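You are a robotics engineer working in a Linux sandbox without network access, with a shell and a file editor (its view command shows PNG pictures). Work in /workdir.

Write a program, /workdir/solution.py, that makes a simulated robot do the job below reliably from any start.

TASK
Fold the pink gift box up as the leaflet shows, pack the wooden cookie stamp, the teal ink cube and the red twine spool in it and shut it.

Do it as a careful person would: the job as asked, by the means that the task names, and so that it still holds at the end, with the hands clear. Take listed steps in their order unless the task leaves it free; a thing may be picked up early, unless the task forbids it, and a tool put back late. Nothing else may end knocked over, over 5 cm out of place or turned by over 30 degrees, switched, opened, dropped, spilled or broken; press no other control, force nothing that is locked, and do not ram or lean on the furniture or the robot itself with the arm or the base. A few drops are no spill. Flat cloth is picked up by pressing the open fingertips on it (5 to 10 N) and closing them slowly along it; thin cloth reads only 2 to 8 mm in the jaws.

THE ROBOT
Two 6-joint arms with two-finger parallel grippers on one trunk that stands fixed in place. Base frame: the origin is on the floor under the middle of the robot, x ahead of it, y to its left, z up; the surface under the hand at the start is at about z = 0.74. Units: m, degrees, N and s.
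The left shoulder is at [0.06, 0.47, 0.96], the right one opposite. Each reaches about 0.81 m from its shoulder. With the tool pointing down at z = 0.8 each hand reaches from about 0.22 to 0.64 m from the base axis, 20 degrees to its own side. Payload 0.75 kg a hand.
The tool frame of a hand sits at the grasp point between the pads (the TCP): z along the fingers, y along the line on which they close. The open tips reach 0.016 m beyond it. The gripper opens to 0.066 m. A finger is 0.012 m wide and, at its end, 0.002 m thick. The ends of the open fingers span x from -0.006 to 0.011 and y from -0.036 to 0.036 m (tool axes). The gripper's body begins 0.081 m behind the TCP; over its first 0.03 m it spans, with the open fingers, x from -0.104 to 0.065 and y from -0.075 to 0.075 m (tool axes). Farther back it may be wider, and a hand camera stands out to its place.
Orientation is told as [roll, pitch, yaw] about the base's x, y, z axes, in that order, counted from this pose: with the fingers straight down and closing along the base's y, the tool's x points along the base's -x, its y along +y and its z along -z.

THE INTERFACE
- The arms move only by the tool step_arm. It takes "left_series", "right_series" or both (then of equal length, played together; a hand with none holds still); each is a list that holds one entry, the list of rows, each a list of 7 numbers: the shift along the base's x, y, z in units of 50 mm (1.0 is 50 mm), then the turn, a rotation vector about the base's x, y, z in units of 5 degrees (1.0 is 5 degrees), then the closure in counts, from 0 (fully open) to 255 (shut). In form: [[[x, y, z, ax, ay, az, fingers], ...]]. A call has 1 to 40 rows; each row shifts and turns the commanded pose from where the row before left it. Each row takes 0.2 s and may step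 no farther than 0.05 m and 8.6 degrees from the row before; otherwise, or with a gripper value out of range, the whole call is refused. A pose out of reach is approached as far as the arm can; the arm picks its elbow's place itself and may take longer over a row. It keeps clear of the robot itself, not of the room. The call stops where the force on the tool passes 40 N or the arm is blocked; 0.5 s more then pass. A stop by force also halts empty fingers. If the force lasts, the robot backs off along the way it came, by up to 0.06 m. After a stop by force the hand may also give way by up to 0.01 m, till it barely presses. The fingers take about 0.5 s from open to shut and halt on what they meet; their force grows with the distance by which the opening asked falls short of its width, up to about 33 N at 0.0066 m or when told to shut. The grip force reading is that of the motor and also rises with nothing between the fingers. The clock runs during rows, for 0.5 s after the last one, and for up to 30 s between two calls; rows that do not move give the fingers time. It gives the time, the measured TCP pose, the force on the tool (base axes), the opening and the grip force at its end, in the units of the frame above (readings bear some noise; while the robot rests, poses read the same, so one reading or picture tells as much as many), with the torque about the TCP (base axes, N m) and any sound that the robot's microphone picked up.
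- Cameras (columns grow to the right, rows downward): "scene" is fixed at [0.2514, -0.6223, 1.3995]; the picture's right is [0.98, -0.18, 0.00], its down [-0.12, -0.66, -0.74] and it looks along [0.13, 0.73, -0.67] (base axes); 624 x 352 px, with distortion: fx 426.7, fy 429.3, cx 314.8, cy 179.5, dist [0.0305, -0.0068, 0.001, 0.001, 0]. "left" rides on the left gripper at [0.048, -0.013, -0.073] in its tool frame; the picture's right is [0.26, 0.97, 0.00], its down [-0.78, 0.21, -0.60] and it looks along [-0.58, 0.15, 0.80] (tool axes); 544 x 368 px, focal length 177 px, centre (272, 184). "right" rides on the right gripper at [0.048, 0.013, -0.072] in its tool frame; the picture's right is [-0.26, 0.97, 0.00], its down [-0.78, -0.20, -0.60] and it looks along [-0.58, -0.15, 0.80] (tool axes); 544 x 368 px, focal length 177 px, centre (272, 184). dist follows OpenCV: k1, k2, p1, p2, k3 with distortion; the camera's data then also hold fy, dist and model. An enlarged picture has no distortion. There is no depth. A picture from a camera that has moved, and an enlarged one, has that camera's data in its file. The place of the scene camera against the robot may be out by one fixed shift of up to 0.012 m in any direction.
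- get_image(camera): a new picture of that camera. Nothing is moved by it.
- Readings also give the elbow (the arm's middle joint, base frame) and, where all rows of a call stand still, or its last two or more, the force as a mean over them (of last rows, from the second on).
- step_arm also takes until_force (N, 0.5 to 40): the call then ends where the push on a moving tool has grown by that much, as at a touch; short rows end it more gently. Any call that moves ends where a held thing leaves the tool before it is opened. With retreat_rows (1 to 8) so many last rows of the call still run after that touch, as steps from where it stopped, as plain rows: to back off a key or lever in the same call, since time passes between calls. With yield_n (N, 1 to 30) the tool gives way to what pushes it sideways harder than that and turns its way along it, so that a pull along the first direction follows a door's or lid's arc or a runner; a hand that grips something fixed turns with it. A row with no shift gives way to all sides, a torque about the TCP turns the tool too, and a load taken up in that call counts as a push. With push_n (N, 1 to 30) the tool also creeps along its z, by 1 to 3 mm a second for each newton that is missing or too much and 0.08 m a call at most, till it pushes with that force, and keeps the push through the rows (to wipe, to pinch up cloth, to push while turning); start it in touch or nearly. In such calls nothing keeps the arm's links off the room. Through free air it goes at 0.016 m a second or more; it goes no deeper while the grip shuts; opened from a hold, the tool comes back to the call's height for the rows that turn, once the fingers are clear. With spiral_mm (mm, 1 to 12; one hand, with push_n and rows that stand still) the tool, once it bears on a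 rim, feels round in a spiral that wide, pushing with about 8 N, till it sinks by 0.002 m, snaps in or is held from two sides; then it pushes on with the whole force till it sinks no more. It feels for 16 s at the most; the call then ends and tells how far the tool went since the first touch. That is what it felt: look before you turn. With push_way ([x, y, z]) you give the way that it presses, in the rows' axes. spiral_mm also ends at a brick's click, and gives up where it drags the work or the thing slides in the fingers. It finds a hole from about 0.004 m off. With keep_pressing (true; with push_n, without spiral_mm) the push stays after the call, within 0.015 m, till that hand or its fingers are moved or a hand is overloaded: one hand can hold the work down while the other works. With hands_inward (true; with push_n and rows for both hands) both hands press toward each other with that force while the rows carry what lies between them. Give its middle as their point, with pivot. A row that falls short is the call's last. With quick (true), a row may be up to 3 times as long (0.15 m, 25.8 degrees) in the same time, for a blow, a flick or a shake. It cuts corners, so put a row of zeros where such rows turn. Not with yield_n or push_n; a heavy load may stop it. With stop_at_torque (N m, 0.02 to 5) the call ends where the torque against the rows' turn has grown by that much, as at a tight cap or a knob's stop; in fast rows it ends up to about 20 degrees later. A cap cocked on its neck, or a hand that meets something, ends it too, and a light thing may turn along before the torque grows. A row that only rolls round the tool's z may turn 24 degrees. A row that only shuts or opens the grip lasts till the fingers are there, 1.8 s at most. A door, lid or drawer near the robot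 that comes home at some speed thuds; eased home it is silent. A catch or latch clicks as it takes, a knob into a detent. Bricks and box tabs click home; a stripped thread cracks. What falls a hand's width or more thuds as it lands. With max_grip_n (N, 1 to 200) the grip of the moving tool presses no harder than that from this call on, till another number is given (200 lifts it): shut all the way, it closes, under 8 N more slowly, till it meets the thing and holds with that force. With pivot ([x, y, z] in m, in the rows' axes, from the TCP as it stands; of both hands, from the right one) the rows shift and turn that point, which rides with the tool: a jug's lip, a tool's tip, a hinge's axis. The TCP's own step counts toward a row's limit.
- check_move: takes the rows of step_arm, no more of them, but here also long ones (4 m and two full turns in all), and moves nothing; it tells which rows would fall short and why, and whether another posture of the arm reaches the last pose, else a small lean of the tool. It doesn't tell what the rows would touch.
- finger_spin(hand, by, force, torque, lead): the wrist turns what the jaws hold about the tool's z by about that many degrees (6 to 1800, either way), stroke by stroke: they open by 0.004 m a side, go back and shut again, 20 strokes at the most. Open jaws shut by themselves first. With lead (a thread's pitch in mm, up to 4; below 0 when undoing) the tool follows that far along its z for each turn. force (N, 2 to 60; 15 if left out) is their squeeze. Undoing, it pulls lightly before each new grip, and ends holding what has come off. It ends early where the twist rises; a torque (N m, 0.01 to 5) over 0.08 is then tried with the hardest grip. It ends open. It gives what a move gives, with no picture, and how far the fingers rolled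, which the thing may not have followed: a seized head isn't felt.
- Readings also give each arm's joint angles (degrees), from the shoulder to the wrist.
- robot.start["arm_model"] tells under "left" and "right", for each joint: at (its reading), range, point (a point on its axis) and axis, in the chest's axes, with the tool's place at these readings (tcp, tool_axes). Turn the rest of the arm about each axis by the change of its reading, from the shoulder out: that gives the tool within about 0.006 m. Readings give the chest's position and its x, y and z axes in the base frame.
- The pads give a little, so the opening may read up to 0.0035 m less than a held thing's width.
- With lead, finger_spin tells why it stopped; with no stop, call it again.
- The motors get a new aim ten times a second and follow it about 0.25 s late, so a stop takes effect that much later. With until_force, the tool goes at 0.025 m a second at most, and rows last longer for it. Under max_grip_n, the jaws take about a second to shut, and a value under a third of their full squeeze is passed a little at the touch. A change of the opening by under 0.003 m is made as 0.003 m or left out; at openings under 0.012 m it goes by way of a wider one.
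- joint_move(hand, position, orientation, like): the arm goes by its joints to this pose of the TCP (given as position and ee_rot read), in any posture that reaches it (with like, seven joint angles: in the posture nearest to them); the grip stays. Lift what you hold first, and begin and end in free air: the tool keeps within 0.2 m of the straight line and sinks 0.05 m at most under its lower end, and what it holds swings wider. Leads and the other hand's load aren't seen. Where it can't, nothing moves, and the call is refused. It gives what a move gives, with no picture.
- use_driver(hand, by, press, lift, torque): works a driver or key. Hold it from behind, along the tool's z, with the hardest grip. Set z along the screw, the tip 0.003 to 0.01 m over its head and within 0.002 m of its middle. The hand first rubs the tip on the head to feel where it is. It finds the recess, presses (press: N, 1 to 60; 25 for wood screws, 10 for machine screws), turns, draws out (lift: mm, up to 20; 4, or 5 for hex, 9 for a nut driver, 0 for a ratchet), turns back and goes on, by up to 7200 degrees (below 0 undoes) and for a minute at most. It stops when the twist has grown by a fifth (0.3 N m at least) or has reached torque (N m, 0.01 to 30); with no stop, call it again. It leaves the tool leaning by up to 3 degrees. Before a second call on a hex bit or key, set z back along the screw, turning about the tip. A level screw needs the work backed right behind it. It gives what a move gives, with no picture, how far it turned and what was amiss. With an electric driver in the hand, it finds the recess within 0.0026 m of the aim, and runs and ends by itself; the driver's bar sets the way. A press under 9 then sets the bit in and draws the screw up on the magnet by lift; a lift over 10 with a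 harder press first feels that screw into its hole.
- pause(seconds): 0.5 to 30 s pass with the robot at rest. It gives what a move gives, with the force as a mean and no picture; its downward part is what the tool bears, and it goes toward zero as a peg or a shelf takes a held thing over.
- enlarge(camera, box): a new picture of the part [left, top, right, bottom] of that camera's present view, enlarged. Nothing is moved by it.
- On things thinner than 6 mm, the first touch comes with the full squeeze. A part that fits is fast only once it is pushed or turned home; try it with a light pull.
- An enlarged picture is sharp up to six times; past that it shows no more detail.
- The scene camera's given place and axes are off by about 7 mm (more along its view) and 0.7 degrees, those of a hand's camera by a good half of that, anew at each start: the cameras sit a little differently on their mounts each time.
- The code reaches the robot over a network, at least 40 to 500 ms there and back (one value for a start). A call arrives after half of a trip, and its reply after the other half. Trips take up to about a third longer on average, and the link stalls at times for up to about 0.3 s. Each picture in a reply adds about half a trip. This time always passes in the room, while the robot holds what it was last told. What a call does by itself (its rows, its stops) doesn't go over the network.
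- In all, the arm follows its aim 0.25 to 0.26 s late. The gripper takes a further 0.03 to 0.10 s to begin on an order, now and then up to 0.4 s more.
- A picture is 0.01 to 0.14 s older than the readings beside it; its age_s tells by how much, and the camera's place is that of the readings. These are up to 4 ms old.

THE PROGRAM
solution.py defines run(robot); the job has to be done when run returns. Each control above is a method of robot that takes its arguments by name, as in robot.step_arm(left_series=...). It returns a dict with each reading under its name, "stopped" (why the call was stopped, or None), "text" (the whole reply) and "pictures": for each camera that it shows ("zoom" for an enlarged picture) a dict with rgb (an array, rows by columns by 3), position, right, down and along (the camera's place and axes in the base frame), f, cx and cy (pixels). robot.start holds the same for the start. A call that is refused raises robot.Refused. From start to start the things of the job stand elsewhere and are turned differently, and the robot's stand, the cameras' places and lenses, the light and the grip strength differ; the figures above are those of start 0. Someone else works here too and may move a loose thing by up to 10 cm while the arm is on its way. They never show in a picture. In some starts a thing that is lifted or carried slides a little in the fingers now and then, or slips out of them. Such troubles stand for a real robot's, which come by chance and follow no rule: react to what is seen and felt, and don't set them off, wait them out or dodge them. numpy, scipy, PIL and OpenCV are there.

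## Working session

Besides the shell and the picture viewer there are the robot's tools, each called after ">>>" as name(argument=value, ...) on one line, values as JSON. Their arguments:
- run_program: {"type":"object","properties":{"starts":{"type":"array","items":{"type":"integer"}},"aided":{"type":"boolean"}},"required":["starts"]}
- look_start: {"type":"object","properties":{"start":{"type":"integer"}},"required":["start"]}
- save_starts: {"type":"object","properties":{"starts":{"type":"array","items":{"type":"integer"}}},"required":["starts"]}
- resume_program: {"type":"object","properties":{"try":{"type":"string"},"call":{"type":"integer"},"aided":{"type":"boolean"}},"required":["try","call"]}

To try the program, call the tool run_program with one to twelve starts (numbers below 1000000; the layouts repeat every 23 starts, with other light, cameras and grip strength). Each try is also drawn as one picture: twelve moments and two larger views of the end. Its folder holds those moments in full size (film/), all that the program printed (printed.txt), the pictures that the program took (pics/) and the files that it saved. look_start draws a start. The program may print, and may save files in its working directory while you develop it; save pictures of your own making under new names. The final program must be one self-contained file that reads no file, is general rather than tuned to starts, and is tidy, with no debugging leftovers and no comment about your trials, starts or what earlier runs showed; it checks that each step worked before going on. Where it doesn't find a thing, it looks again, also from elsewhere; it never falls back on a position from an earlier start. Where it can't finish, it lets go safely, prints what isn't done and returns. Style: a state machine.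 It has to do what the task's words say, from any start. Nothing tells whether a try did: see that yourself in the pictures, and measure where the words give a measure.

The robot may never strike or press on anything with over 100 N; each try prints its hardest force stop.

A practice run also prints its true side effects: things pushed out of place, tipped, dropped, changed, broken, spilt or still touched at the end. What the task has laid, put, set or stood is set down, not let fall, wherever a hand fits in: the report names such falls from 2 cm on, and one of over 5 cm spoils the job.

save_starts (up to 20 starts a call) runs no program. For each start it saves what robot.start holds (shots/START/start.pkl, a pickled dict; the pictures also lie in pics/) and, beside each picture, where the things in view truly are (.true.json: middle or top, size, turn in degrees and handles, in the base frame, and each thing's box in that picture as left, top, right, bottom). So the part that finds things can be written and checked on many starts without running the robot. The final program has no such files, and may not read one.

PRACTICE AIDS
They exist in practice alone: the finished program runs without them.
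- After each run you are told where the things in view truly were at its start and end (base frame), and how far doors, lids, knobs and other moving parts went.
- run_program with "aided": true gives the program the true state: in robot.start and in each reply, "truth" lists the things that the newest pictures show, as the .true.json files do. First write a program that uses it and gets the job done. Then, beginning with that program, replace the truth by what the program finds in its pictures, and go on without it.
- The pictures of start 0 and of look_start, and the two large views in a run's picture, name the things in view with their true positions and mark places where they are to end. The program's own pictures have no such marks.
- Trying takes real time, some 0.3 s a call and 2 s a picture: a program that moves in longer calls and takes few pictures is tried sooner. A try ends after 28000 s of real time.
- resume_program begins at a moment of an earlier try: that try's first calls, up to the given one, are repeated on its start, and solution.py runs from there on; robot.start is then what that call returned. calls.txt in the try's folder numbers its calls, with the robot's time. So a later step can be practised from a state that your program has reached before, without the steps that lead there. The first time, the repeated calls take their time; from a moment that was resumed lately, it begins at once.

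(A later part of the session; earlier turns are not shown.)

```bash
cd /workdir && cat src/a_geometry.py src/c_blank.py dev/dj.py dev/hist.py
```

```text
import re
from collections import Counter
from itertools import product
from typing import NamedTuple

import cv2
import numpy as np
from scipy.ndimage import map_coordinates
from scipy.spatial.distance import cdist
from scipy.spatial.transform import Rotation

MM = 0.001
TABLE = 0.74
CARD = 0.003
SIDES = ("left", "right")
X, Y, Z = np.eye(3)
DOWN = np.diag([-1.0, 1.0, -1.0])          # tool axes with the fingers straight down
TIP = np.array([0.0025, 0.0, 0.016])       # middle of the fingertips in the tool frame
OPEN_GAP = 0.066
STAND = (0.15, 0.83)                       # front edge and top of the plate that the arms stand on
GUARD = 0.022                              # the arms refuse to come nearer to it


def unit(v):
    v = np.asarray(v, float)
    return v / np.linalg.norm(v)


def cross(a, b):
    a, b = np.asarray(a, float), np.asarray(b, float)
    return a[..., [1, 2, 0]] * b[..., [2, 0, 1]] - a[..., [2, 0, 1]] * b[..., [1, 2, 0]]


def rotation(v):
    """Matrix of a rotation vector."""
    x, y, z = v
    angle = (x * x + y * y + z * z) ** 0.5
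    if angle < 1e-12:
        return np.eye(3)
    k = np.array([[0, -z, y], [z, 0, -x], [-y, x, 0]]) / angle
    return np.eye(3) + np.sin(angle) * k + (1 - np.cos(angle)) * k @ k


def turn(axis, degrees):
    return rotation(np.asarray(axis, float) * np.radians(degrees))


def rotvec(matrix):
    return Rotation.from_matrix(matrix).as_rotvec()


def frame(position=(0, 0, 0), axes=None):
    t = np.eye(4)
    t[:3, 3] = position
    if axes is not None:
        t[:3, :3] = axes
    return t


def apply(t, points):
    return np.asarray(points, float) @ t[:3, :3].T + t[:3, 3]


def inverse(t):
    return frame(-t[:3, :3].T @ t[:3, 3], t[:3, :3].T)


def blend(a, b, share):
    step = rotvec(b[:3, :3] @ a[:3, :3].T)
    return frame(a[:3, 3] + share * (b[:3, 3] - a[:3, 3]), rotation(share * step) @ a[:3, :3])


def apart(a, b):
    """Distance (m) and angle (degrees) between two frames."""
    cosine = (np.trace(a[:3, :3].T @ b[:3, :3]) - 1) / 2
    return np.linalg.norm(a[:3, 3] - b[:3, 3]), np.degrees(np.arccos(np.clip(cosine, -1, 1)))


def tool_axes(along, closing):
    """Tool axes with the fingers pointing along one direction and closing near another."""
    z = unit(along)
    y = unit(closing - np.dot(closing, z) * z)
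    return np.column_stack([cross(y, z), y, z])


def mirrored(half):
    return half + [(x, -y) for x, y in half[::-1] if y != 0]


HALF_OUTLINE = [
    (-111.8, 0), (-113.1, 5), (-116.8, 8.6), (-121.7, 9.8), (-121.7, 90), (-119.5, 90), (-118.2, 120),
    (-104, 145), (-66.3, 145), (-61.5, 140.5), (-61, 93), (-59.5, 95), (-59.8, 157.5), (-56, 157.5),
    (-53.3, 224), (-42.5, 224), (-40, 226.6), (-22, 226.6), (-19.5, 224), (19.5, 224), (22, 226.6),
    (40, 226.6), (42.5, 224), (53.3, 224), (56, 157.5), (59.8, 157.5), (59.5, 95), (61, 93),
    (61.5, 140.5), (66.3, 145), (104, 145), (118.2, 120), (119.5, 92), (122, 90), (124.5, 84),
    (126.5, 93), (130, 100.8), (140.4, 113.6), (154.3, 125.3), (172.5, 137), (211, 137), (230, 84),
    (238, 84), (238, 78.7), (272, 78.7), (282, 77), (290, 71), (294, 63), (295, 55), (295, 0)]
OUTLINE = np.array(mirrored(HALF_OUTLINE)) * MM


def lying(x, y, yaw):
    """Frame of a thing that lies on the table."""
    return frame([x, y, TABLE], rotation([0, 0, yaw]))


def side_panels(side, s):
    """The panels on one side of the blank: parent, a point of the crease, outward heading, corners."""
    ear = [(61, 90), (61.5, 140.5), (66.3, 145), (104, 145), (118.2, 120), (119.5, 90)]
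    wing = [(124.5, 82.5), (126.5, 93), (130, 100.8), (140.4, 113.6), (154.3, 125.3), (172.5, 137),
            (211, 137), (230, 82.5)]
    panels = {
        "front ear": ("front", (-90, 90), [(-x, y) for x, y in ear]),
        "back ear": ("back", (90, 90), ear),
        "outer": ("base", (0, 93.3), [(-59.7, 93.3), (-59.7, 156.4), (59.7, 156.4), (59.7, 93.3)]),
        "top": (side + " outer", (0, 156.4), [(-56, 156.4), (-56, 163), (56, 163), (56, 156.4)]),
        "inner": (side + " top", (0, 163), [(-56, 163), (-53.3, 224), (53.3, 224), (56, 163)]),
        "wing": ("lid", (180, 82.5), wing)}
    return {f"{side} {name}": (parent, (x, s * y), 90 * s, [(u, s * v) for u, v in corners])
            for name, (parent, (x, y), corners) in panels.items()}


PANELS = {
    "base": (None, (0, 0), 0, mirrored([(-59, 93.3), (59, 93.3)])),
    "front": ("base", (-59, 0), 180, mirrored([(-121.7, 90), (-59, 90)])),
    "back": ("base", (59, 0), 0, mirrored([(59, 90), (122, 90)])),
    "lid": ("back", (122, 0), 0, mirrored([(122, 82.5), (237, 82.5)])),
    "tuck": ("lid", (237, 0), 0, mirrored([(237, 78.7)] + HALF_OUTLINE[-6:-1])),
    **side_panels("left", 1), **side_panels("right", -1)}


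def borders(corners):
    """Outward normals and distances of a convex panel's edges."""
    corners = np.array(corners) * MM
    normals = (np.roll(corners, -1, 0) - corners)[:, ::-1] * [1, -1]
    normals /= np.linalg.norm(normals, axis=1, keepdims=True)
    normals *= np.sign(((corners - corners.mean(0)) * normals).sum(1))[:, None]
    return normals, (corners * normals).sum(1)


BORDERS = {name: borders(panel[3]) for name, panel in PANELS.items()}


def family(name):
    """A panel and all that hang on it."""
    return [name] + [kin for child, panel in PANELS.items() if panel[0] == name for kin in family(child)]


class Carton:
    """The box as far as it is folded: its place on the table and the angle of every crease."""

    def __init__(self, place, angles=None):
        self.place = np.array(place, float)
        self.angles = {name: 0.0 for name in PANELS} | (angles or {})
        self.frames = {}
        self.coming = []                       # later shapes that the arms are to leave room for

    def bent(self, angles):
        return Carton(self.place, self.angles | angles)

    @property
    def base(self):
        return lying(*self.place)

    def moved(self, place):
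        return Carton(place, self.angles)

    @property
    def shown(self):
        """The panels that are not tucked away."""
        hidden = [f"{side} {name}" for side in SIDES for name in ("inner", "front ear", "back ear")
                  if self.angles[side + " top"] + self.angles[side + " inner"] > 165]
        if self.angles["lid"] > 80:
            hidden += ["left wing", "right wing", "tuck"]
        return [name for name in PANELS if name not in hidden]

    def crease(self, name):
        """Frame on a panel's crease, fixed to its parent: x outward, z to the inside of the fold."""
        parent, (x, y), heading, _ = PANELS[name]
        return self.panel(parent) @ frame([x * MM, y * MM, 0], turn(Z, heading))

    def flap(self, name):
        """The crease's frame, turned with the panel."""
        return self.crease(name) @ frame(axes=turn(Y, -self.angles[name]))

    def panel(self, name):
        """Frame that takes a panel's points from the middle plane of the flat blank to their place."""
        parent, (x, y), heading, _ = PANELS[name]
        if parent is None:
            return self.base @ frame([0, 0, CARD / 2])
        if name not in self.frames:
            self.frames[name] = self.flap(name) @ inverse(frame([x * MM, y * MM, 0], turn(Z, heading)))
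        return self.frames[name]

    def beside(self, name, points):
        """How far points lie beyond a panel's border, and how far to the inside of its middle plane."""
        local = apply(inverse(self.panel(name)), points)
        normals, distances = BORDERS[name]
        return (local[..., :2] @ normals.T - distances).max(-1), local[..., 2]


def rim_samples(step=0.004):
    """Points on the cut edges and creases of the flat blank: their panels, places, outward normals, and which are cut."""
    def between(a, b):
        count = int(np.linalg.norm(b - a) / step)
        return [np.r_[a + (k + 0.5) / count * (b - a), 0] for k in range(count)]

    flat, samples = Carton((0, 0, 0)), []
    for a, b in zip(OUTLINE, np.roll(OUTLINE, -1, 0)):
        for point in between(a, b):
            owner = np.argmin([flat.beside(name, point)[0] for name in PANELS])
            samples.append((owner, point, cross(Z, unit(np.r_[b - a, 0])), True))
    for owner, (name, (parent, spot, heading, corners)) in enumerate(PANELS.items()):
        if parent:
            outward = turn(Z, heading) @ X
            ends = sorted(np.array(corners) * MM, key=lambda corner: corner @ outward[:2])[:2]
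            for point, s in product(between(*ends), (1, -1)):
                point = point + (np.r_[spot, 0] * MM - point) @ outward * outward
                samples.append((owner, point, s * outward, False))
    return [np.array(column) for column in zip(*samples)]


RIM_PANELS, RIM_POINTS, RIM_NORMALS, RIM_CUT = rim_samples()
"""Job with logging: compares vision with the truth (if aided), snapshots each state for resuming."""
import sys; sys.path.insert(0,'/workdir/dev')
import dv
from dv import *
from vt import diff
def short(c,names=None): return ' '.join('%s=%.0f'%(ABBR[n],c.angles[n]) for n in (names or ABBR) if names or abs(c.angles[n])>1.5)+' |%.0f %.0f %.0f'%tuple(c.place*[1e3,1e3,57.3])
_track=dv.track; TR=[]
def track(views,carton,doubts):
    r=_track(views,carton,doubts); TR.append(r[0]); return r
dv.track=track
_agree=dv.agreement; AG=[]
def agreement(views,carton,names,reach=2):
    r=_agree(views,carton,names,reach)
    if reach==3: AG.append('%.2f/%d'%r)
    return r
dv.agreement=agreement
_cal=dv.calibrate
def calibrate(arms,found,place):
    r=_cal(arms,found,place); print('  calib',len(found),'misfit %.2f'%r[1],[np.degrees(a.offset).round(1).tolist() for a in arms]); return r
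dv.calibrate=calibrate
def clock(R): return next((l[2]['t'] for l in R.log[::-1] if 't' in l[2]),0)
class DevJob(Job):
    G=None; use_truth=False; until=None
    def setup(s): s.obs=[]; s.snaps={}; s.last={}; s.t0=time.time()
    def step(s,state):
        R=s.body.robot; s.body.robot=None
        s.snaps[R.n]=pickle.dumps(({k:v for k,v in vars(s).items() if k not in('obs','snaps','use_truth','until','lenses')},state.__name__,R.T,[(a.side,i) for i,a in enumerate(s.lenses)]))
        s.body.robot=R; s.head='[%d %ds] %s'%(R.n,clock(R),state.__name__)
        if state.__name__==s.until: print(s.head,'STOP'); return None
        if state.__name__ not in('next_item',): print(s.head)
        nxt=Job.step(s,state)
        if state.__name__=='calibrate' and 'box' in R.T and nxt==s.find_items:
            s.G=gauge_of(R,s.carton.place); print('  gauge',(apply(s.G,[.35,.2,0])-[.35,.2,0])[:2]*1e3)
        if state.__name__=='calibrate': pickle.dump({a.side:{k:v for k,v in vars(l).items() if k!='arm'} for a,l in s.lenses.items()},open('lenses.pkl','wb')); s.lens_file=os.path.abspath('lenses.pkl')
        return nxt
    def observe(s,changes=None,place=None,arm=None):
        R=s.body.robot; before=s.carton; n0=R.n; del TR[:]
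        try: Job.observe(s,changes,place,arm)
        finally:
            c=s.carton; t=None; seen={}
            for l in R.log[len(R.log)-(R.n-n0):]:
                if l[0]=='get_image': seen.update({SHORT(x['name']):x for x in l[2].get('truth',[])})
            if s.G is not None and seen:
                R.seen=seen; t=truth(R,s.G); t=Carton(t.place+[0,0,2*np.pi*round((c.place[2]-t.place[2])/2/np.pi)],{n:t.angles[n] if tname(n) in seen else c.angles[n] for n in PANELS if n!='base'})
            ref=t or c; names=[n for n in ABBR if abs(ref.angles[n]-s.last.get(n,0))>2.5 or n in(changes or{}) and changes[n][1:]]
            s.last.update({n:ref.angles[n] for n in names})
            print('    ',short(ref,names) if names else short(ref,['back']),'tilt%d'%seen['box']['tilt'] if seen.get('box',{}).get('tilt') else '','~',' '.join('%.2f'%x for x in TR),('err '+diff(c,t,seen,3)) if t else '',*(['chk']+AG if AG else [])); del AG[:]
            s.obs.append(dict(n0=n0,n=R.n,before=(before.place,before.angles),changes=changes,place=place,truth=t and (t.place,t.angles),seen=set(seen)))
            if t and s.use_truth: s.carton=t
        return s.carton.angles
    def spot(s,view,item,centre,span):
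        sc,P=spot_item(view,item,np.array([*centre[:2],TABLE+ITEM_HEIGHT+.002]),span); t=s.body.robot.seen.get(SHORT(item.name))
        e='' if not t or s.G is None else 'err %.0f %.0f yaw %.0f'%(*(P[:2,3]-apply(s.G,t['centre'])[:2])*1e3,(np.degrees(np.arctan2(P[1,0],P[0,0]))-t['yaw']+45)%90-45)+' tilt%d'%t['tilt']
        print('    ',item.name.split()[-1],'%.2f'%sc,(P[:2,3]*1e3).round(),e)
        return Job.spot(s,view,item,centre,span)
def play(robot,resume=None,use_truth=False,until=None,state=None,prepare=None):
    R=Logged(robot)
    if resume:
        d=rundir(resume[0]); V,name,T,_=pickle.loads(pickle.load(open(d+'/snaps.pkl','rb'))[resume[1]])
        J=DevJob.__new__(DevJob); vars(J).update(V); J.body.robot=R; R.n=resume[1]; R.T={**T,**R.T}; J.lenses={}
        for side,v in pickle.load(open(J.lens_file,'rb')).items():
            l=View.__new__(View); vars(l).update(v); l.arm=J.body.arms[side]; J.lenses[l.arm]=l
        last=J.last; J.setup(); J.last=last; first=getattr(J,state or name)
    else: J=DevJob(R); J.setup(); first=None
    J.use_truth,J.until=use_truth,until
    if prepare: prepare(J)
    try: J.run(first)
    finally:
        print('[%d %ds] end, real %ds'%(R.n,clock(R),time.time()-J.t0))
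        if real(robot): R.save(); pickle.dump(J.snaps,open('snaps.pkl','wb')); pickle.dump(J.obs,open('obs.pkl','wb'))
    return J
"""hist.py run first last names...: true angles and both hands' forces per call"""
import sys; sys.path.insert(0,'/workdir/dev')
from dv import *
d=rundir(sys.argv[1]); log=pickle.load(open(d+'/log.pkl','rb')); S,_=pickle.load(open(d+'/states.pkl','rb')); n0=min(S)-1
INV={v:k for k,v in ABBR.items()}
for n in range(int(sys.argv[2]),int(sys.argv[3])+1):
    name,kw,r=log[n-n0]; T={SHORT(t['name']):t for t in r.get('truth',[])}
    if name=='get_image' or name=='pause' and kw['seconds']<1: continue
    b=T.get('box'); side=[k[0].upper()+str(len(kw[k][0])) for k in kw if k.endswith('series')]
    print(n,*(side or [name[:5]]),' '.join('%s=%.0f'%(a,T[tname(INV[a])]['now']) for a in sys.argv[4:] if tname(INV[a]) in T),
      '|%.0f %.0f %.0f t%d'%(*np.multiply(b['centre'][:2],1e3),b['yaw']+90,b['tilt']) if b else '',*['%s%s g%.0f'%(s[0].upper(),np.round(r[s+'_ft_force']).astype(int),r[s+'_finger_gap']*1e3) for s in SIDES if s+'_ft_force' in r])
```

```bash
cd /workdir && head -70 runs/067_start3/printed.txt | cut -c1-220 && python dev/hist.py 67.3 165 250 F B lid Rw 2>&1 | cut -c1-150
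```

```text
[0 0s] find_box
[6 4s] calibrate
  calib 13 misfit 0.24 [[-0.9, -0.1, -0.0, 1.9, -0.5, 2.9], [-0.9, -0.4, 0.3, 3.3, -1.5, 1.8]]
  gauge [2.68 0.47]
[55 108s] find_items
     cube 1.15 [ 437. -148.] err -1 2 yaw -2 tilt0
     spool 0.99 [ 419. -222.] err 3 -1 yaw -23 tilt0
     stamp 0.98 [461. -77.] err 3 1 yaw 1 tilt0
[59 126s] lay_out
     B=-0 |305 239 7  ~ 1.00 err -0.2 -1.7 0.2  chk 0.98/268
[72 153s] lay_out
[72 153s] crease_wing
     Lw=19 |305 236 7  ~ 1.00 err 0.5 -0.6 0.0  chk 1.00/60
[90 191s] raise_back
     B=73 lid=6 Lw=-3 Rfe=3 |291 241 -2  ~ 0.95 err -0.7 -1.3 -0.3  chk 0.86/173
[115 255s] crease_front
     B=75 |354 245 -62  ~ 0.95 err -1.3 -0.4 0.1  chk 0.91/126
     F=10 B=73 |356 242 -62  ~ 0.92 err 1.1 -0.7 0.5  chk 0.99/82
[148 325s] crease_front
     F=24 B=72 |356 241 -63  ~ 0.95 err -2.0 -0.8 0.2 B72:-4 chk 1.00/80
[167 364s] erect_front
     B=70 |355 240 -62  ~ 0.99 err -1.2 -1.4 0.1 B70:-3 chk 0.63/324
     F=63 B=64 lid=12 |350 246 -62  ~ 0.98 err 0.5 -0.5 0.2 tuck0:+3
[193 420s] set_front
     F=91 Lfe=-23 Rfe=-24 |349 247 -62  ~ 1.00 err 0.0 -0.9 0.1 B64:-4 lid13:+4 tuck0:+5 Lw-3:+5
[209 460s] fold_back_ear
     B=76 |355 256 -33  ~ 0.99 err -0.1 -1.8 0.1 tuck0:+4
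     Lbe=86 |352 255 -32  ~ 0.91 err -1.4 -1.0 -0.1 tuck0:+3
[225 500s] fold_front_ear
     F=80 lid=15 Lfe=80 |351 255 -32  ~ 0.89 err -0.8 -0.6 0.1 tuck0:+3
[236 531s] curl_side
     lid=11 Lbe=83 Lo=49 Lt=25 Li=1 |350 257 -31  ~ 0.98 err -3.1 -1.5 -0.2 B78:-3 lid11:+3
[249 561s] roll_side
     B=81 |360 238 -63  ~ 0.91 err -1.6 -0.5 0.1 B81:-5 lid9:+6
  [265] row 3 (left hand): the held thing left the tool
  [266] row 1 (left hand): the held thing left the tool
  [273] row 3 (left hand): the held thing left the tool
  [280] row 1 (left hand): the held thing left the tool
     Lo=53 Lt=60 Li=45 |359 239 -63  ~ 0.97 err 1.8 0.2 -0.2 Rw0:+3
[289 630s] roll_side
  [300] row 3 (left hand): the held thing left the tool
  [306] row 3 (left hand): the held thing left the tool
  [312] row 3 (left hand): the held thing left the tool
     B=78 Lo=50 Lt=55 Li=45 |361 240 -63  ~ 0.98 err -2.3 -0.9 -0.1 B78:-4 lid11:+4 tuck0:+3 Rw0:+5
[322 688s] roll_side
  [328] row 25 (left hand): the force on the tool passed its limit at 45 N (the readings are from 
roll_side: a hand was stopped on its way
     B=80 |365 237 -64  ~ 0.85 err -0.4 0.5 -0.0 tuck0:+3 Ro0:+4 Rw0:+5
[337 716s] roll_side
  [346] row 3 (left hand): the held thing left the tool
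     Lo=52 Lt=60 Li=45 |361 239 -63  ~ 0.97 err 2.1 0.2 -0.3 tuck0:+3 Lw-3:-4
[364 765s] roll_side
     Lo=53 Lt=60 Li=45 |361 238 -63  ~ 0.97 err 1.8 0.2 -0.2 tuck0:+3 Rw0:+3
[389 811s] roll_side
Not done: the step roll_side and those after it.
[399 835s] end, real 1499s
165 L15 F=24 B=72 lid=6 |353 240 -63 t0 L[-1  0 -4] g66 R[0 0 0] g66
168 R12 F=24 lid=6 Rw=0 |353 240 -63 t0 L[ 0 -1 -3] g66 R[-4 -6  1] g50
169 joint F=24 B=72 lid=6 Rw=0 |353 240 -63 t0 L[ 3  0 -3] g66 R[-2 -8  1] g50
170 R8 F=24 B=72 lid=6 Rw=0 |353 240 -63 t0 L[ 2  1 -3] g66 R[ 0 -8  2] g50
173 R9 B=72 lid=6 Rw=0 |353 240 -63 t0 L[ 3  0 -1] g66 R[ -3 -10   4] g50
174 R2 B=72 lid=6 Rw=0 |353 240 -63 t0 L[ 2  0 -2] g66 R[-2 -8  3] g50
175 R2 B=72 lid=6 Rw=0 |353 240 -63 t0 L[ 2 -1 -2] g66 R[ 1  6 -4] g50
176 R2 B=72 lid=6 Rw=0 |353 240 -63 t0 L[ 2  1 -2] g66 R[ 3  7 -3] g50
177 R7 B=70 lid=7 Rw=0 |353 240 -63 t0 L[ 2  0 -2] g66 R[2 7 0] g2
178 R3 B=70 lid=7 Rw=0 |353 240 -63 t0 L[ 2  1 -2] g66 R[ 3 -4 14] g2
179 L5 B=70 lid=7 Rw=0 |353 240 -62 t0 L[-6  1 -1] g66 R[ 3 -1 14] g2
182 L19 F=24 B=70 lid=7 Rw=0 |352 240 -62 t0 L[2 0 2] g32 R[ 3 -2 13] g2
183 L3 F=24 B=70 lid=7 Rw=0 |352 240 -62 t0 L[-4  0  5] g32 R[ 4 -2 14] g2
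184 L2 F=24 B=70 lid=7 Rw=0 |352 240 -62 t0 L[-2  0  3] g32 R[ 3 -2 14] g2
185 L6 F=40 B=69 lid=11 Rw=0 |349 244 -63 t3 L[ 3 -1 -5] g2 R[ 4 -2 13] g2
186 L4 F=40 B=69 lid=11 Rw=0 |349 244 -63 t3 L[ 4  0 -4] g2 R[ 3 -3 14] g2
187 L12 F=112 B=69 lid=11 Rw=0 |350 244 -63 t3 L[-11   8   4] g2 R[ 3 -4 14] g2
188 pause F=113 B=69 lid=11 Rw=0 |351 244 -63 t3 L[-10   8   4] g2 R[ 3 -3 14] g2
189 L8 F=64 B=68 lid=11 Rw=0 |349 245 -63 t3 L[ 6  1 -4] g2 R[ 4 -2 13] g2
190 L6 F=63 B=65 lid=11 Rw=0 |348 245 -62 t0 L[ 6 -2 -4] g30 R[ 3 -2 13] g2
191 L21 F=63 B=64 lid=12 Rw=0 |347 246 -62 t0 L[-1  0 -4] g66 R[ 4 -2 13] g2
194 L13 F=63 B=64 lid=12 Rw=0 |347 246 -62 t0 L[ 5 -3 -1] g42 R[ 4 -3 13] g2
195 L3 F=63 B=64 lid=12 Rw=0 |347 246 -62 t0 L[ 2 -2  3] g42 R[ 4 -4 14] g2
196 L2 F=63 B=64 lid=12 Rw=0 |347 246 -62 t0 L[ 0 -1  3] g42 R[ 3 -2 13] g2
197 L2 F=63 B=64 lid=12 Rw=0 |347 246 -62 t0 L[ 4 -2 -4] g42 R[ 4 -2 13] g2
198 L2 F=63 B=64 lid=12 Rw=0 |347 246 -62 t0 L[-6  2  1] g42 R[ 4 -3 13] g2
199 L13 F=139 B=64 lid=13 Rw=0 |347 246 -63 t0 L[-6  7  7] g30 R[ 2 -3 13] g2
200 L3 F=144 B=64 lid=13 Rw=0 |347 246 -63 t0 L[-3  8 21] g30 R[ 3 -4 12] g2
201 pause F=147 B=64 lid=13 Rw=0 |347 246 -63 t0 L[-2  4 12] g30 R[ 2 -4 14] g2
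202 L1 F=149 B=64 lid=13 Rw=0 |347 246 -63 t0 L[-3  7 22] g30 R[ 4 -4 12] g2
203 pause F=152 B=64 lid=13 Rw=0 |347 246 -63 t0 L[-1  4 14] g30 R[ 3 -5 13] g2
204 pause F=153 B=64 lid=13 Rw=0 |347 246 -63 t0 L[ 0  4 11] g30 R[ 3 -4 13] g2
205 L12 F=91 B=64 lid=13 Rw=0 |346 246 -62 t0 L[ 0  1 -5] g43 R[ 5 -3 13] g2
206 L13 F=91 B=64 lid=13 Rw=0 |346 247 -62 t0 L[-1  0 -4] g66 R[ 4 -3 12] g2
209 R10 F=91 B=85 lid=5 Rw=0 |349 251 -62 t0 L[ 1 -1 -4] g66 R[ -1 -11  12] g2
210 R3 F=91 B=85 lid=5 Rw=0 |342 255 -62 t1 L[ 0 -1 -3] g66 R[-2 -5  0] g2
211 R8 F=91 B=80 lid=9 Rw=0 |352 256 -33 t0 L[ 0  0 -3] g66 R[-4 -5  3] g2
212 R3 F=91 B=76 lid=12 Rw=0 |352 256 -33 t0 L[ 0  0 -2] g66 R[7 8 8] g2
213 L4 F=91 B=76 lid=13 Rw=0 |352 256 -33 t0 L[-5  4 -1] g66 R[ 5  8 10] g2
216 L35 B=75 lid=14 Rw=0 |352 255 -33 t0 L[1 0 2] g0 R[ 2  0 10] g2
217 L4 B=75 lid=14 Rw=0 |352 255 -33 t0 L[13 -1 -5] g0 R[2 0 9] g2
218 L2 B=75 lid=14 Rw=0 |352 255 -33 t0 L[-2  0 -4] g0 R[2 0 9] g2
219 L2 B=75 lid=14 Rw=0 |352 255 -33 t0 L[13 -1 -6] g0 R[ 2 -1  9] g2
220 L21 F=91 B=74 lid=14 Rw=0 |349 255 -32 t0 L[ 5 -1 -5] g0 R[ 2  0 10] g2
221 pause F=91 B=74 lid=14 Rw=0 |349 255 -32 t0 L[ 4  0 -4] g0 R[ 2  0 10] g2
222 L14 B=74 lid=15 Rw=0 |349 255 -32 t0 L[ 0 -1 -5] g0 R[ 1 -1 10] g2
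223 L12 F=91 B=74 lid=15 Rw=0 |349 255 -32 t0 L[ 0  0 -4] g66 R[ 2  0 11] g2
226 L20 F=91 B=74 lid=15 Rw=0 |349 255 -32 t0 L[2 0 0] g0 R[ 2 -1 10] g2
227 L4 F=91 B=74 lid=15 Rw=0 |349 255 -32 t0 L[-3  1  4] g0 R[ 2  0 10] g2
228 L2 F=91 B=74 lid=15 Rw=0 |349 255 -32 t0 L[-2 -1  3] g0 R[ 1  0 10] g2
229 L2 F=91 B=74 lid=15 Rw=0 |349 255 -32 t0 L[ 4  1 -4] g0 R[ 2  0 10] g2
230 L2 F=91 B=74 lid=15 Rw=0 |349 255 -32 t0 L[-4 -2  2] g0 R[ 2  0 10] g2
231 L21 F=82 B=74 lid=15 Rw=0 |348 255 -32 t0 L[-4  2  4] g0 R[ 2  0 11] g2
232 pause F=82 B=74 lid=15 Rw=0 |348 255 -32 t0 L[-3  1  2] g0 R[ 2  0 11] g2
233 L13 B=74 lid=15 Rw=0 |348 255 -32 t0 L[ 0 -1 -5] g0 R[ 1  0 10] g2
234 L9 F=80 B=74 lid=15 Rw=0 |349 255 -32 t0 L[-1  1 -5] g66 R[ 2 -2 11] g2
237 L9 B=74 lid=15 Rw=0 |349 255 -32 t0 L[-7 -3  2] g66 R[ 1 -1 11] g2
238 R4 B=77 lid=12 Rw=0 |346 250 -33 t6 L[-7 -1  2] g66 R[ 4  8 -4] g2
239 L4 B=78 lid=11 Rw=0 |345 250 -32 t6 L[1 0 3] g66 R[ 4  9 -4] g2
240 L2 B=78 lid=11 Rw=0 |345 250 -32 t6 L[2 1 2] g66 R[ 4  8 -4] g2
241 L5 B=78 lid=11 Rw=0 |345 249 -32 t6 L[ 7  3 -4] g66 R[ 2  8 -4] g2
242 R4 B=79 lid=10 Rw=0 |348 255 -31 t1 L[ 8  2 -5] g66 R[ -4 -10  10] g2
243 L27 B=78 lid=11 Rw=0 |348 256 -31 t0 L[4 4 1] g66 R[-3 -9 11] g2
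244 pause B=78 lid=11 Rw=0 |348 256 -31 t0 L[3 3 1] g66 R[-4 -9 11] g2
245 L12 B=78 lid=11 Rw=0 |348 256 -31 t0 L[-6 -1  0] g66 R[-3 -6 11] g2
246 L3 B=78 lid=11 Rw=0 |348 256 -31 t0 L[-8 -2  1] g66 R[-2 -6 11] g2
247 L7 F=80 B=78 lid=11 Rw=0 |348 256 -31 t0 L[ 7  2 -1] g66 R[-1 -6  9] g2
250 R3 F=80 B=79 lid=10 Rw=0 |353 256 -32 t1 L[ 5  1 -1] g66 R[ 2  5 -2] g2
```

```bash
cd /workdir && cat runs/067_start12/printed.txt | cut -c1-200
```

```text
[0 0s] find_box
[6 4s] calibrate
  calib 12 misfit 0.29 [[-1.5, 0.1, -0.3, 2.8, 0.5, -4.7], [0.1, -0.2, -0.2, 0.9, -1.1, 2.5]]
  gauge [2.64 1.7 ]
[58 102s] find_items
     cube 1.09 [ 451. -204.] err 1 1 yaw 0 tilt0
     spool 0.98 [ 397. -257.] err 3 -2 yaw -6 tilt0
     stamp 0.94 [ 510. -155.] err 5 -1 yaw 3 tilt0
[62 118s] lay_out
[62 118s] crease_wing
  [76] row 4 (left hand): the held thing left the tool
     Lw=22 |323 175 32  ~ 0.96 err 0.5 -0.6 0.0  chk 0.89/244
[85 160s] raise_back
     B=76 Lw=-3 |292 243 -3  ~ 0.94 err 0.6 -0.2 0.1  chk 0.90/253
[114 226s] crease_front
     B=76 |352 237 -62  ~ 0.99 err 0.0 -0.9 -0.1  chk 0.91/120
     F=8 B=72 Rbe=-3 |356 226 -63  ~ 0.95 err -0.5 1.6 0.2 B72:-4 lid1:+3 Lw-3:-7 chk 1.00/75
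[145 290s] crease_front
     F=22 B=72 |356 225 -63  ~ 0.95 err -0.5 1.7 0.2 B72:-4 lid1:+4 Lw-3:-6 chk 0.99/75
[161 324s] erect_front
     B=70 Rfe=3 |357 224 -63  ~ 1.00 err 0.0 1.4 -0.1 B70:-3 Lw-3:-3 chk 0.96/296
     F=63 B=66 lid=6 |352 229 -63  ~ 0.98 err 0.7 0.8 0.2 tuck0:+3 Rw0:+3
[188 376s] set_front
     F=91 Lfe=-23 Rfe=-24 |351 230 -63  ~ 1.00 err 0.5 -0.1 0.2 B66:-3 tuck0:+4
[204 413s] fold_back_ear
     B=86 lid=3 |362 248 -32  ~ 0.96 err 0.9 -0.0 0.3 
     Lbe=94 |360 248 -32  ~ 0.96 err -0.2 1.2 0.2 Lw-3:-3
[221 451s] fold_front_ear
     F=85 Lfe=82 |360 248 -32  ~ 0.95 err -0.2 -0.3 0.1 
[232 479s] curl_side
     Lo=49 Lt=25 Li=2 Rbe=-1 |361 249 -32  ~ 0.98 err -0.8 -1.4 0.1 
[247 511s] roll_side
     B=87 |355 246 -63  ~ 0.93 err -1.3 -0.7 0.2 
  [264] SOUND heard click, click
     F=88 Lfe=90 Lbe=90 Lo=91 Lt=83 Li=95 |354 245 -63  ~ 0.52 0.49 0.76 err 1.0 1.3 0.1 lid3:+4 tuck0:-4 Lw-3:-7 Rw-0:-7
     B=88 |356 245 -63  ~ 0.53 0.85 err 0.9 1.1 0.3 tuck0:-8 Lw-3:-7 Rw-0:-7
[290 591s] fold_back_ear
     B=89 |366 222 -188  ~ 0.93 err 1.2 0.4 0.3 tuck0:-11 Lw-3:-5 Rw-0:-4 chk 0.79/174
     B=90 |366 223 -188  ~ 0.98 err 0.9 0.7 0.1 lid0:+4 tuck0:-11 Lw-3:-5 Rw-0:-4 chk 0.93/426
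     lid=-0 Rbe=89 Ro=3 |368 222 -189  ~ 0.86 err 0.5 -0.4 0.2 lid-0:+4 tuck0:-10 Lw-3:-5 Rw-0:-4
[329 671s] fold_front_ear
     Rfe=84 |368 222 -188  ~ 0.96 err -0.1 -1.3 0.1 tuck0:-10 Lw-3:-5
[338 695s] curl_side
     Ro=50 Rt=25 Ri=2 Rw=-13 |370 221 -188  ~ 0.89 err 1.5 0.1 0.3 tuck0:-9 Lw-3:-8
[353 728s] roll_side
  [364] row 3 (left hand): the held thing left the tool
  [364] SOUND heard click, click
     Rfe=90 Ro=89 Rt=85 Ri=95 Rw=-0 |371 221 -188  ~ 0.96 err 1.4 -0.8 0.1 lid-0:+5 tuck0:-10 Lw-3:-8 Rw-0:-13
[382 780s] fetch_item
     cube 1.08 [ 452. -204.] err 1 1 yaw 0 tilt0
[404 820s] stow_item
     B=90 |370 224 -188  ~ 0.96 err 1.4 -1.7 0.2 lid-0:+5 tuck0:-11 Lw-3:-8 Rw-0:-13
     cube 1.04 [261. -10.] err 2 1 yaw -3 tilt0
     cube 0.85 [344. 195.] err 4 -2 yaw 22 tilt0
[426 857s] fetch_item
     spool 1.09 [ 396. -254.] err 2 1 yaw 3 tilt0
[448 897s] stow_item
     B=90 |370 224 -188  ~ 0.93 err 1.4 -1.5 0.2 lid-0:+5 tuck0:-10 Lw-3:-9 Rw-0:-13
     spool 1.07 [262. -11.] err 3 -1 yaw 42 tilt0
     spool 1.07 [350. 252.] err 0 1 yaw -43 tilt0
[470 935s] fetch_item
     stamp 1.36 [ 507. -152.] err 1 3 yaw 0 tilt0
[492 973s] stow_item
     B=90 |370 224 -188  ~ 0.96 err 1.6 -2.2 0.2 lid-0:+5 tuck0:-10 Lw-3:-7 Rw-0:-13
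     stamp 0.96 [300. -13.] err 2 -0 yaw 0 tilt0
     stamp 1.39 [393. 218.] err -0 0 yaw 2 tilt0
[512 1007s] crease_tuck
     B=90 |370 224 -188  ~ 0.96 err 1.4 -1.4 0.2 lid-0:+5 tuck0:-11 Lw-3:-7 Rw-0:-13
     lid=4 |370 223 -188  ~ 0.82 err 1.5 -2.3 0.4 tuck0:-10 Lw-3:-7 Rw-0:-13 chk 0.92/221
     tuck=60 |377 219 -190  ~ 0.96 err 2.2 -0.7 0.3 lid4:+3 Lw-3:-7
[549 1067s] fold_right_wing
     Lo=87 Lw=-3 Rw=172 |378 215 -191  ~ 0.96 err 0.6 0.7 -0.0 lid3:+4
[566 1098s] fold_left_wing
     tuck=60 Lw=172 Rw=104 |380 218 -189  ~ 0.96 err 2.6 -0.4 0.3 lid4:+4 tuck60:-5 Rw104:-35
[579 1124s] shut_lid
  [588] row 1 (left hand): the held thing left the tool
[606 1181s] check_lid
     lid=89 tuck=90 Lw=103 |372 221 -190  ~ 0.99 err 0.7 0.8 -0.1 Rw103:-35
The box is packed and shut.
[612 1195s] end, real 1996s
```

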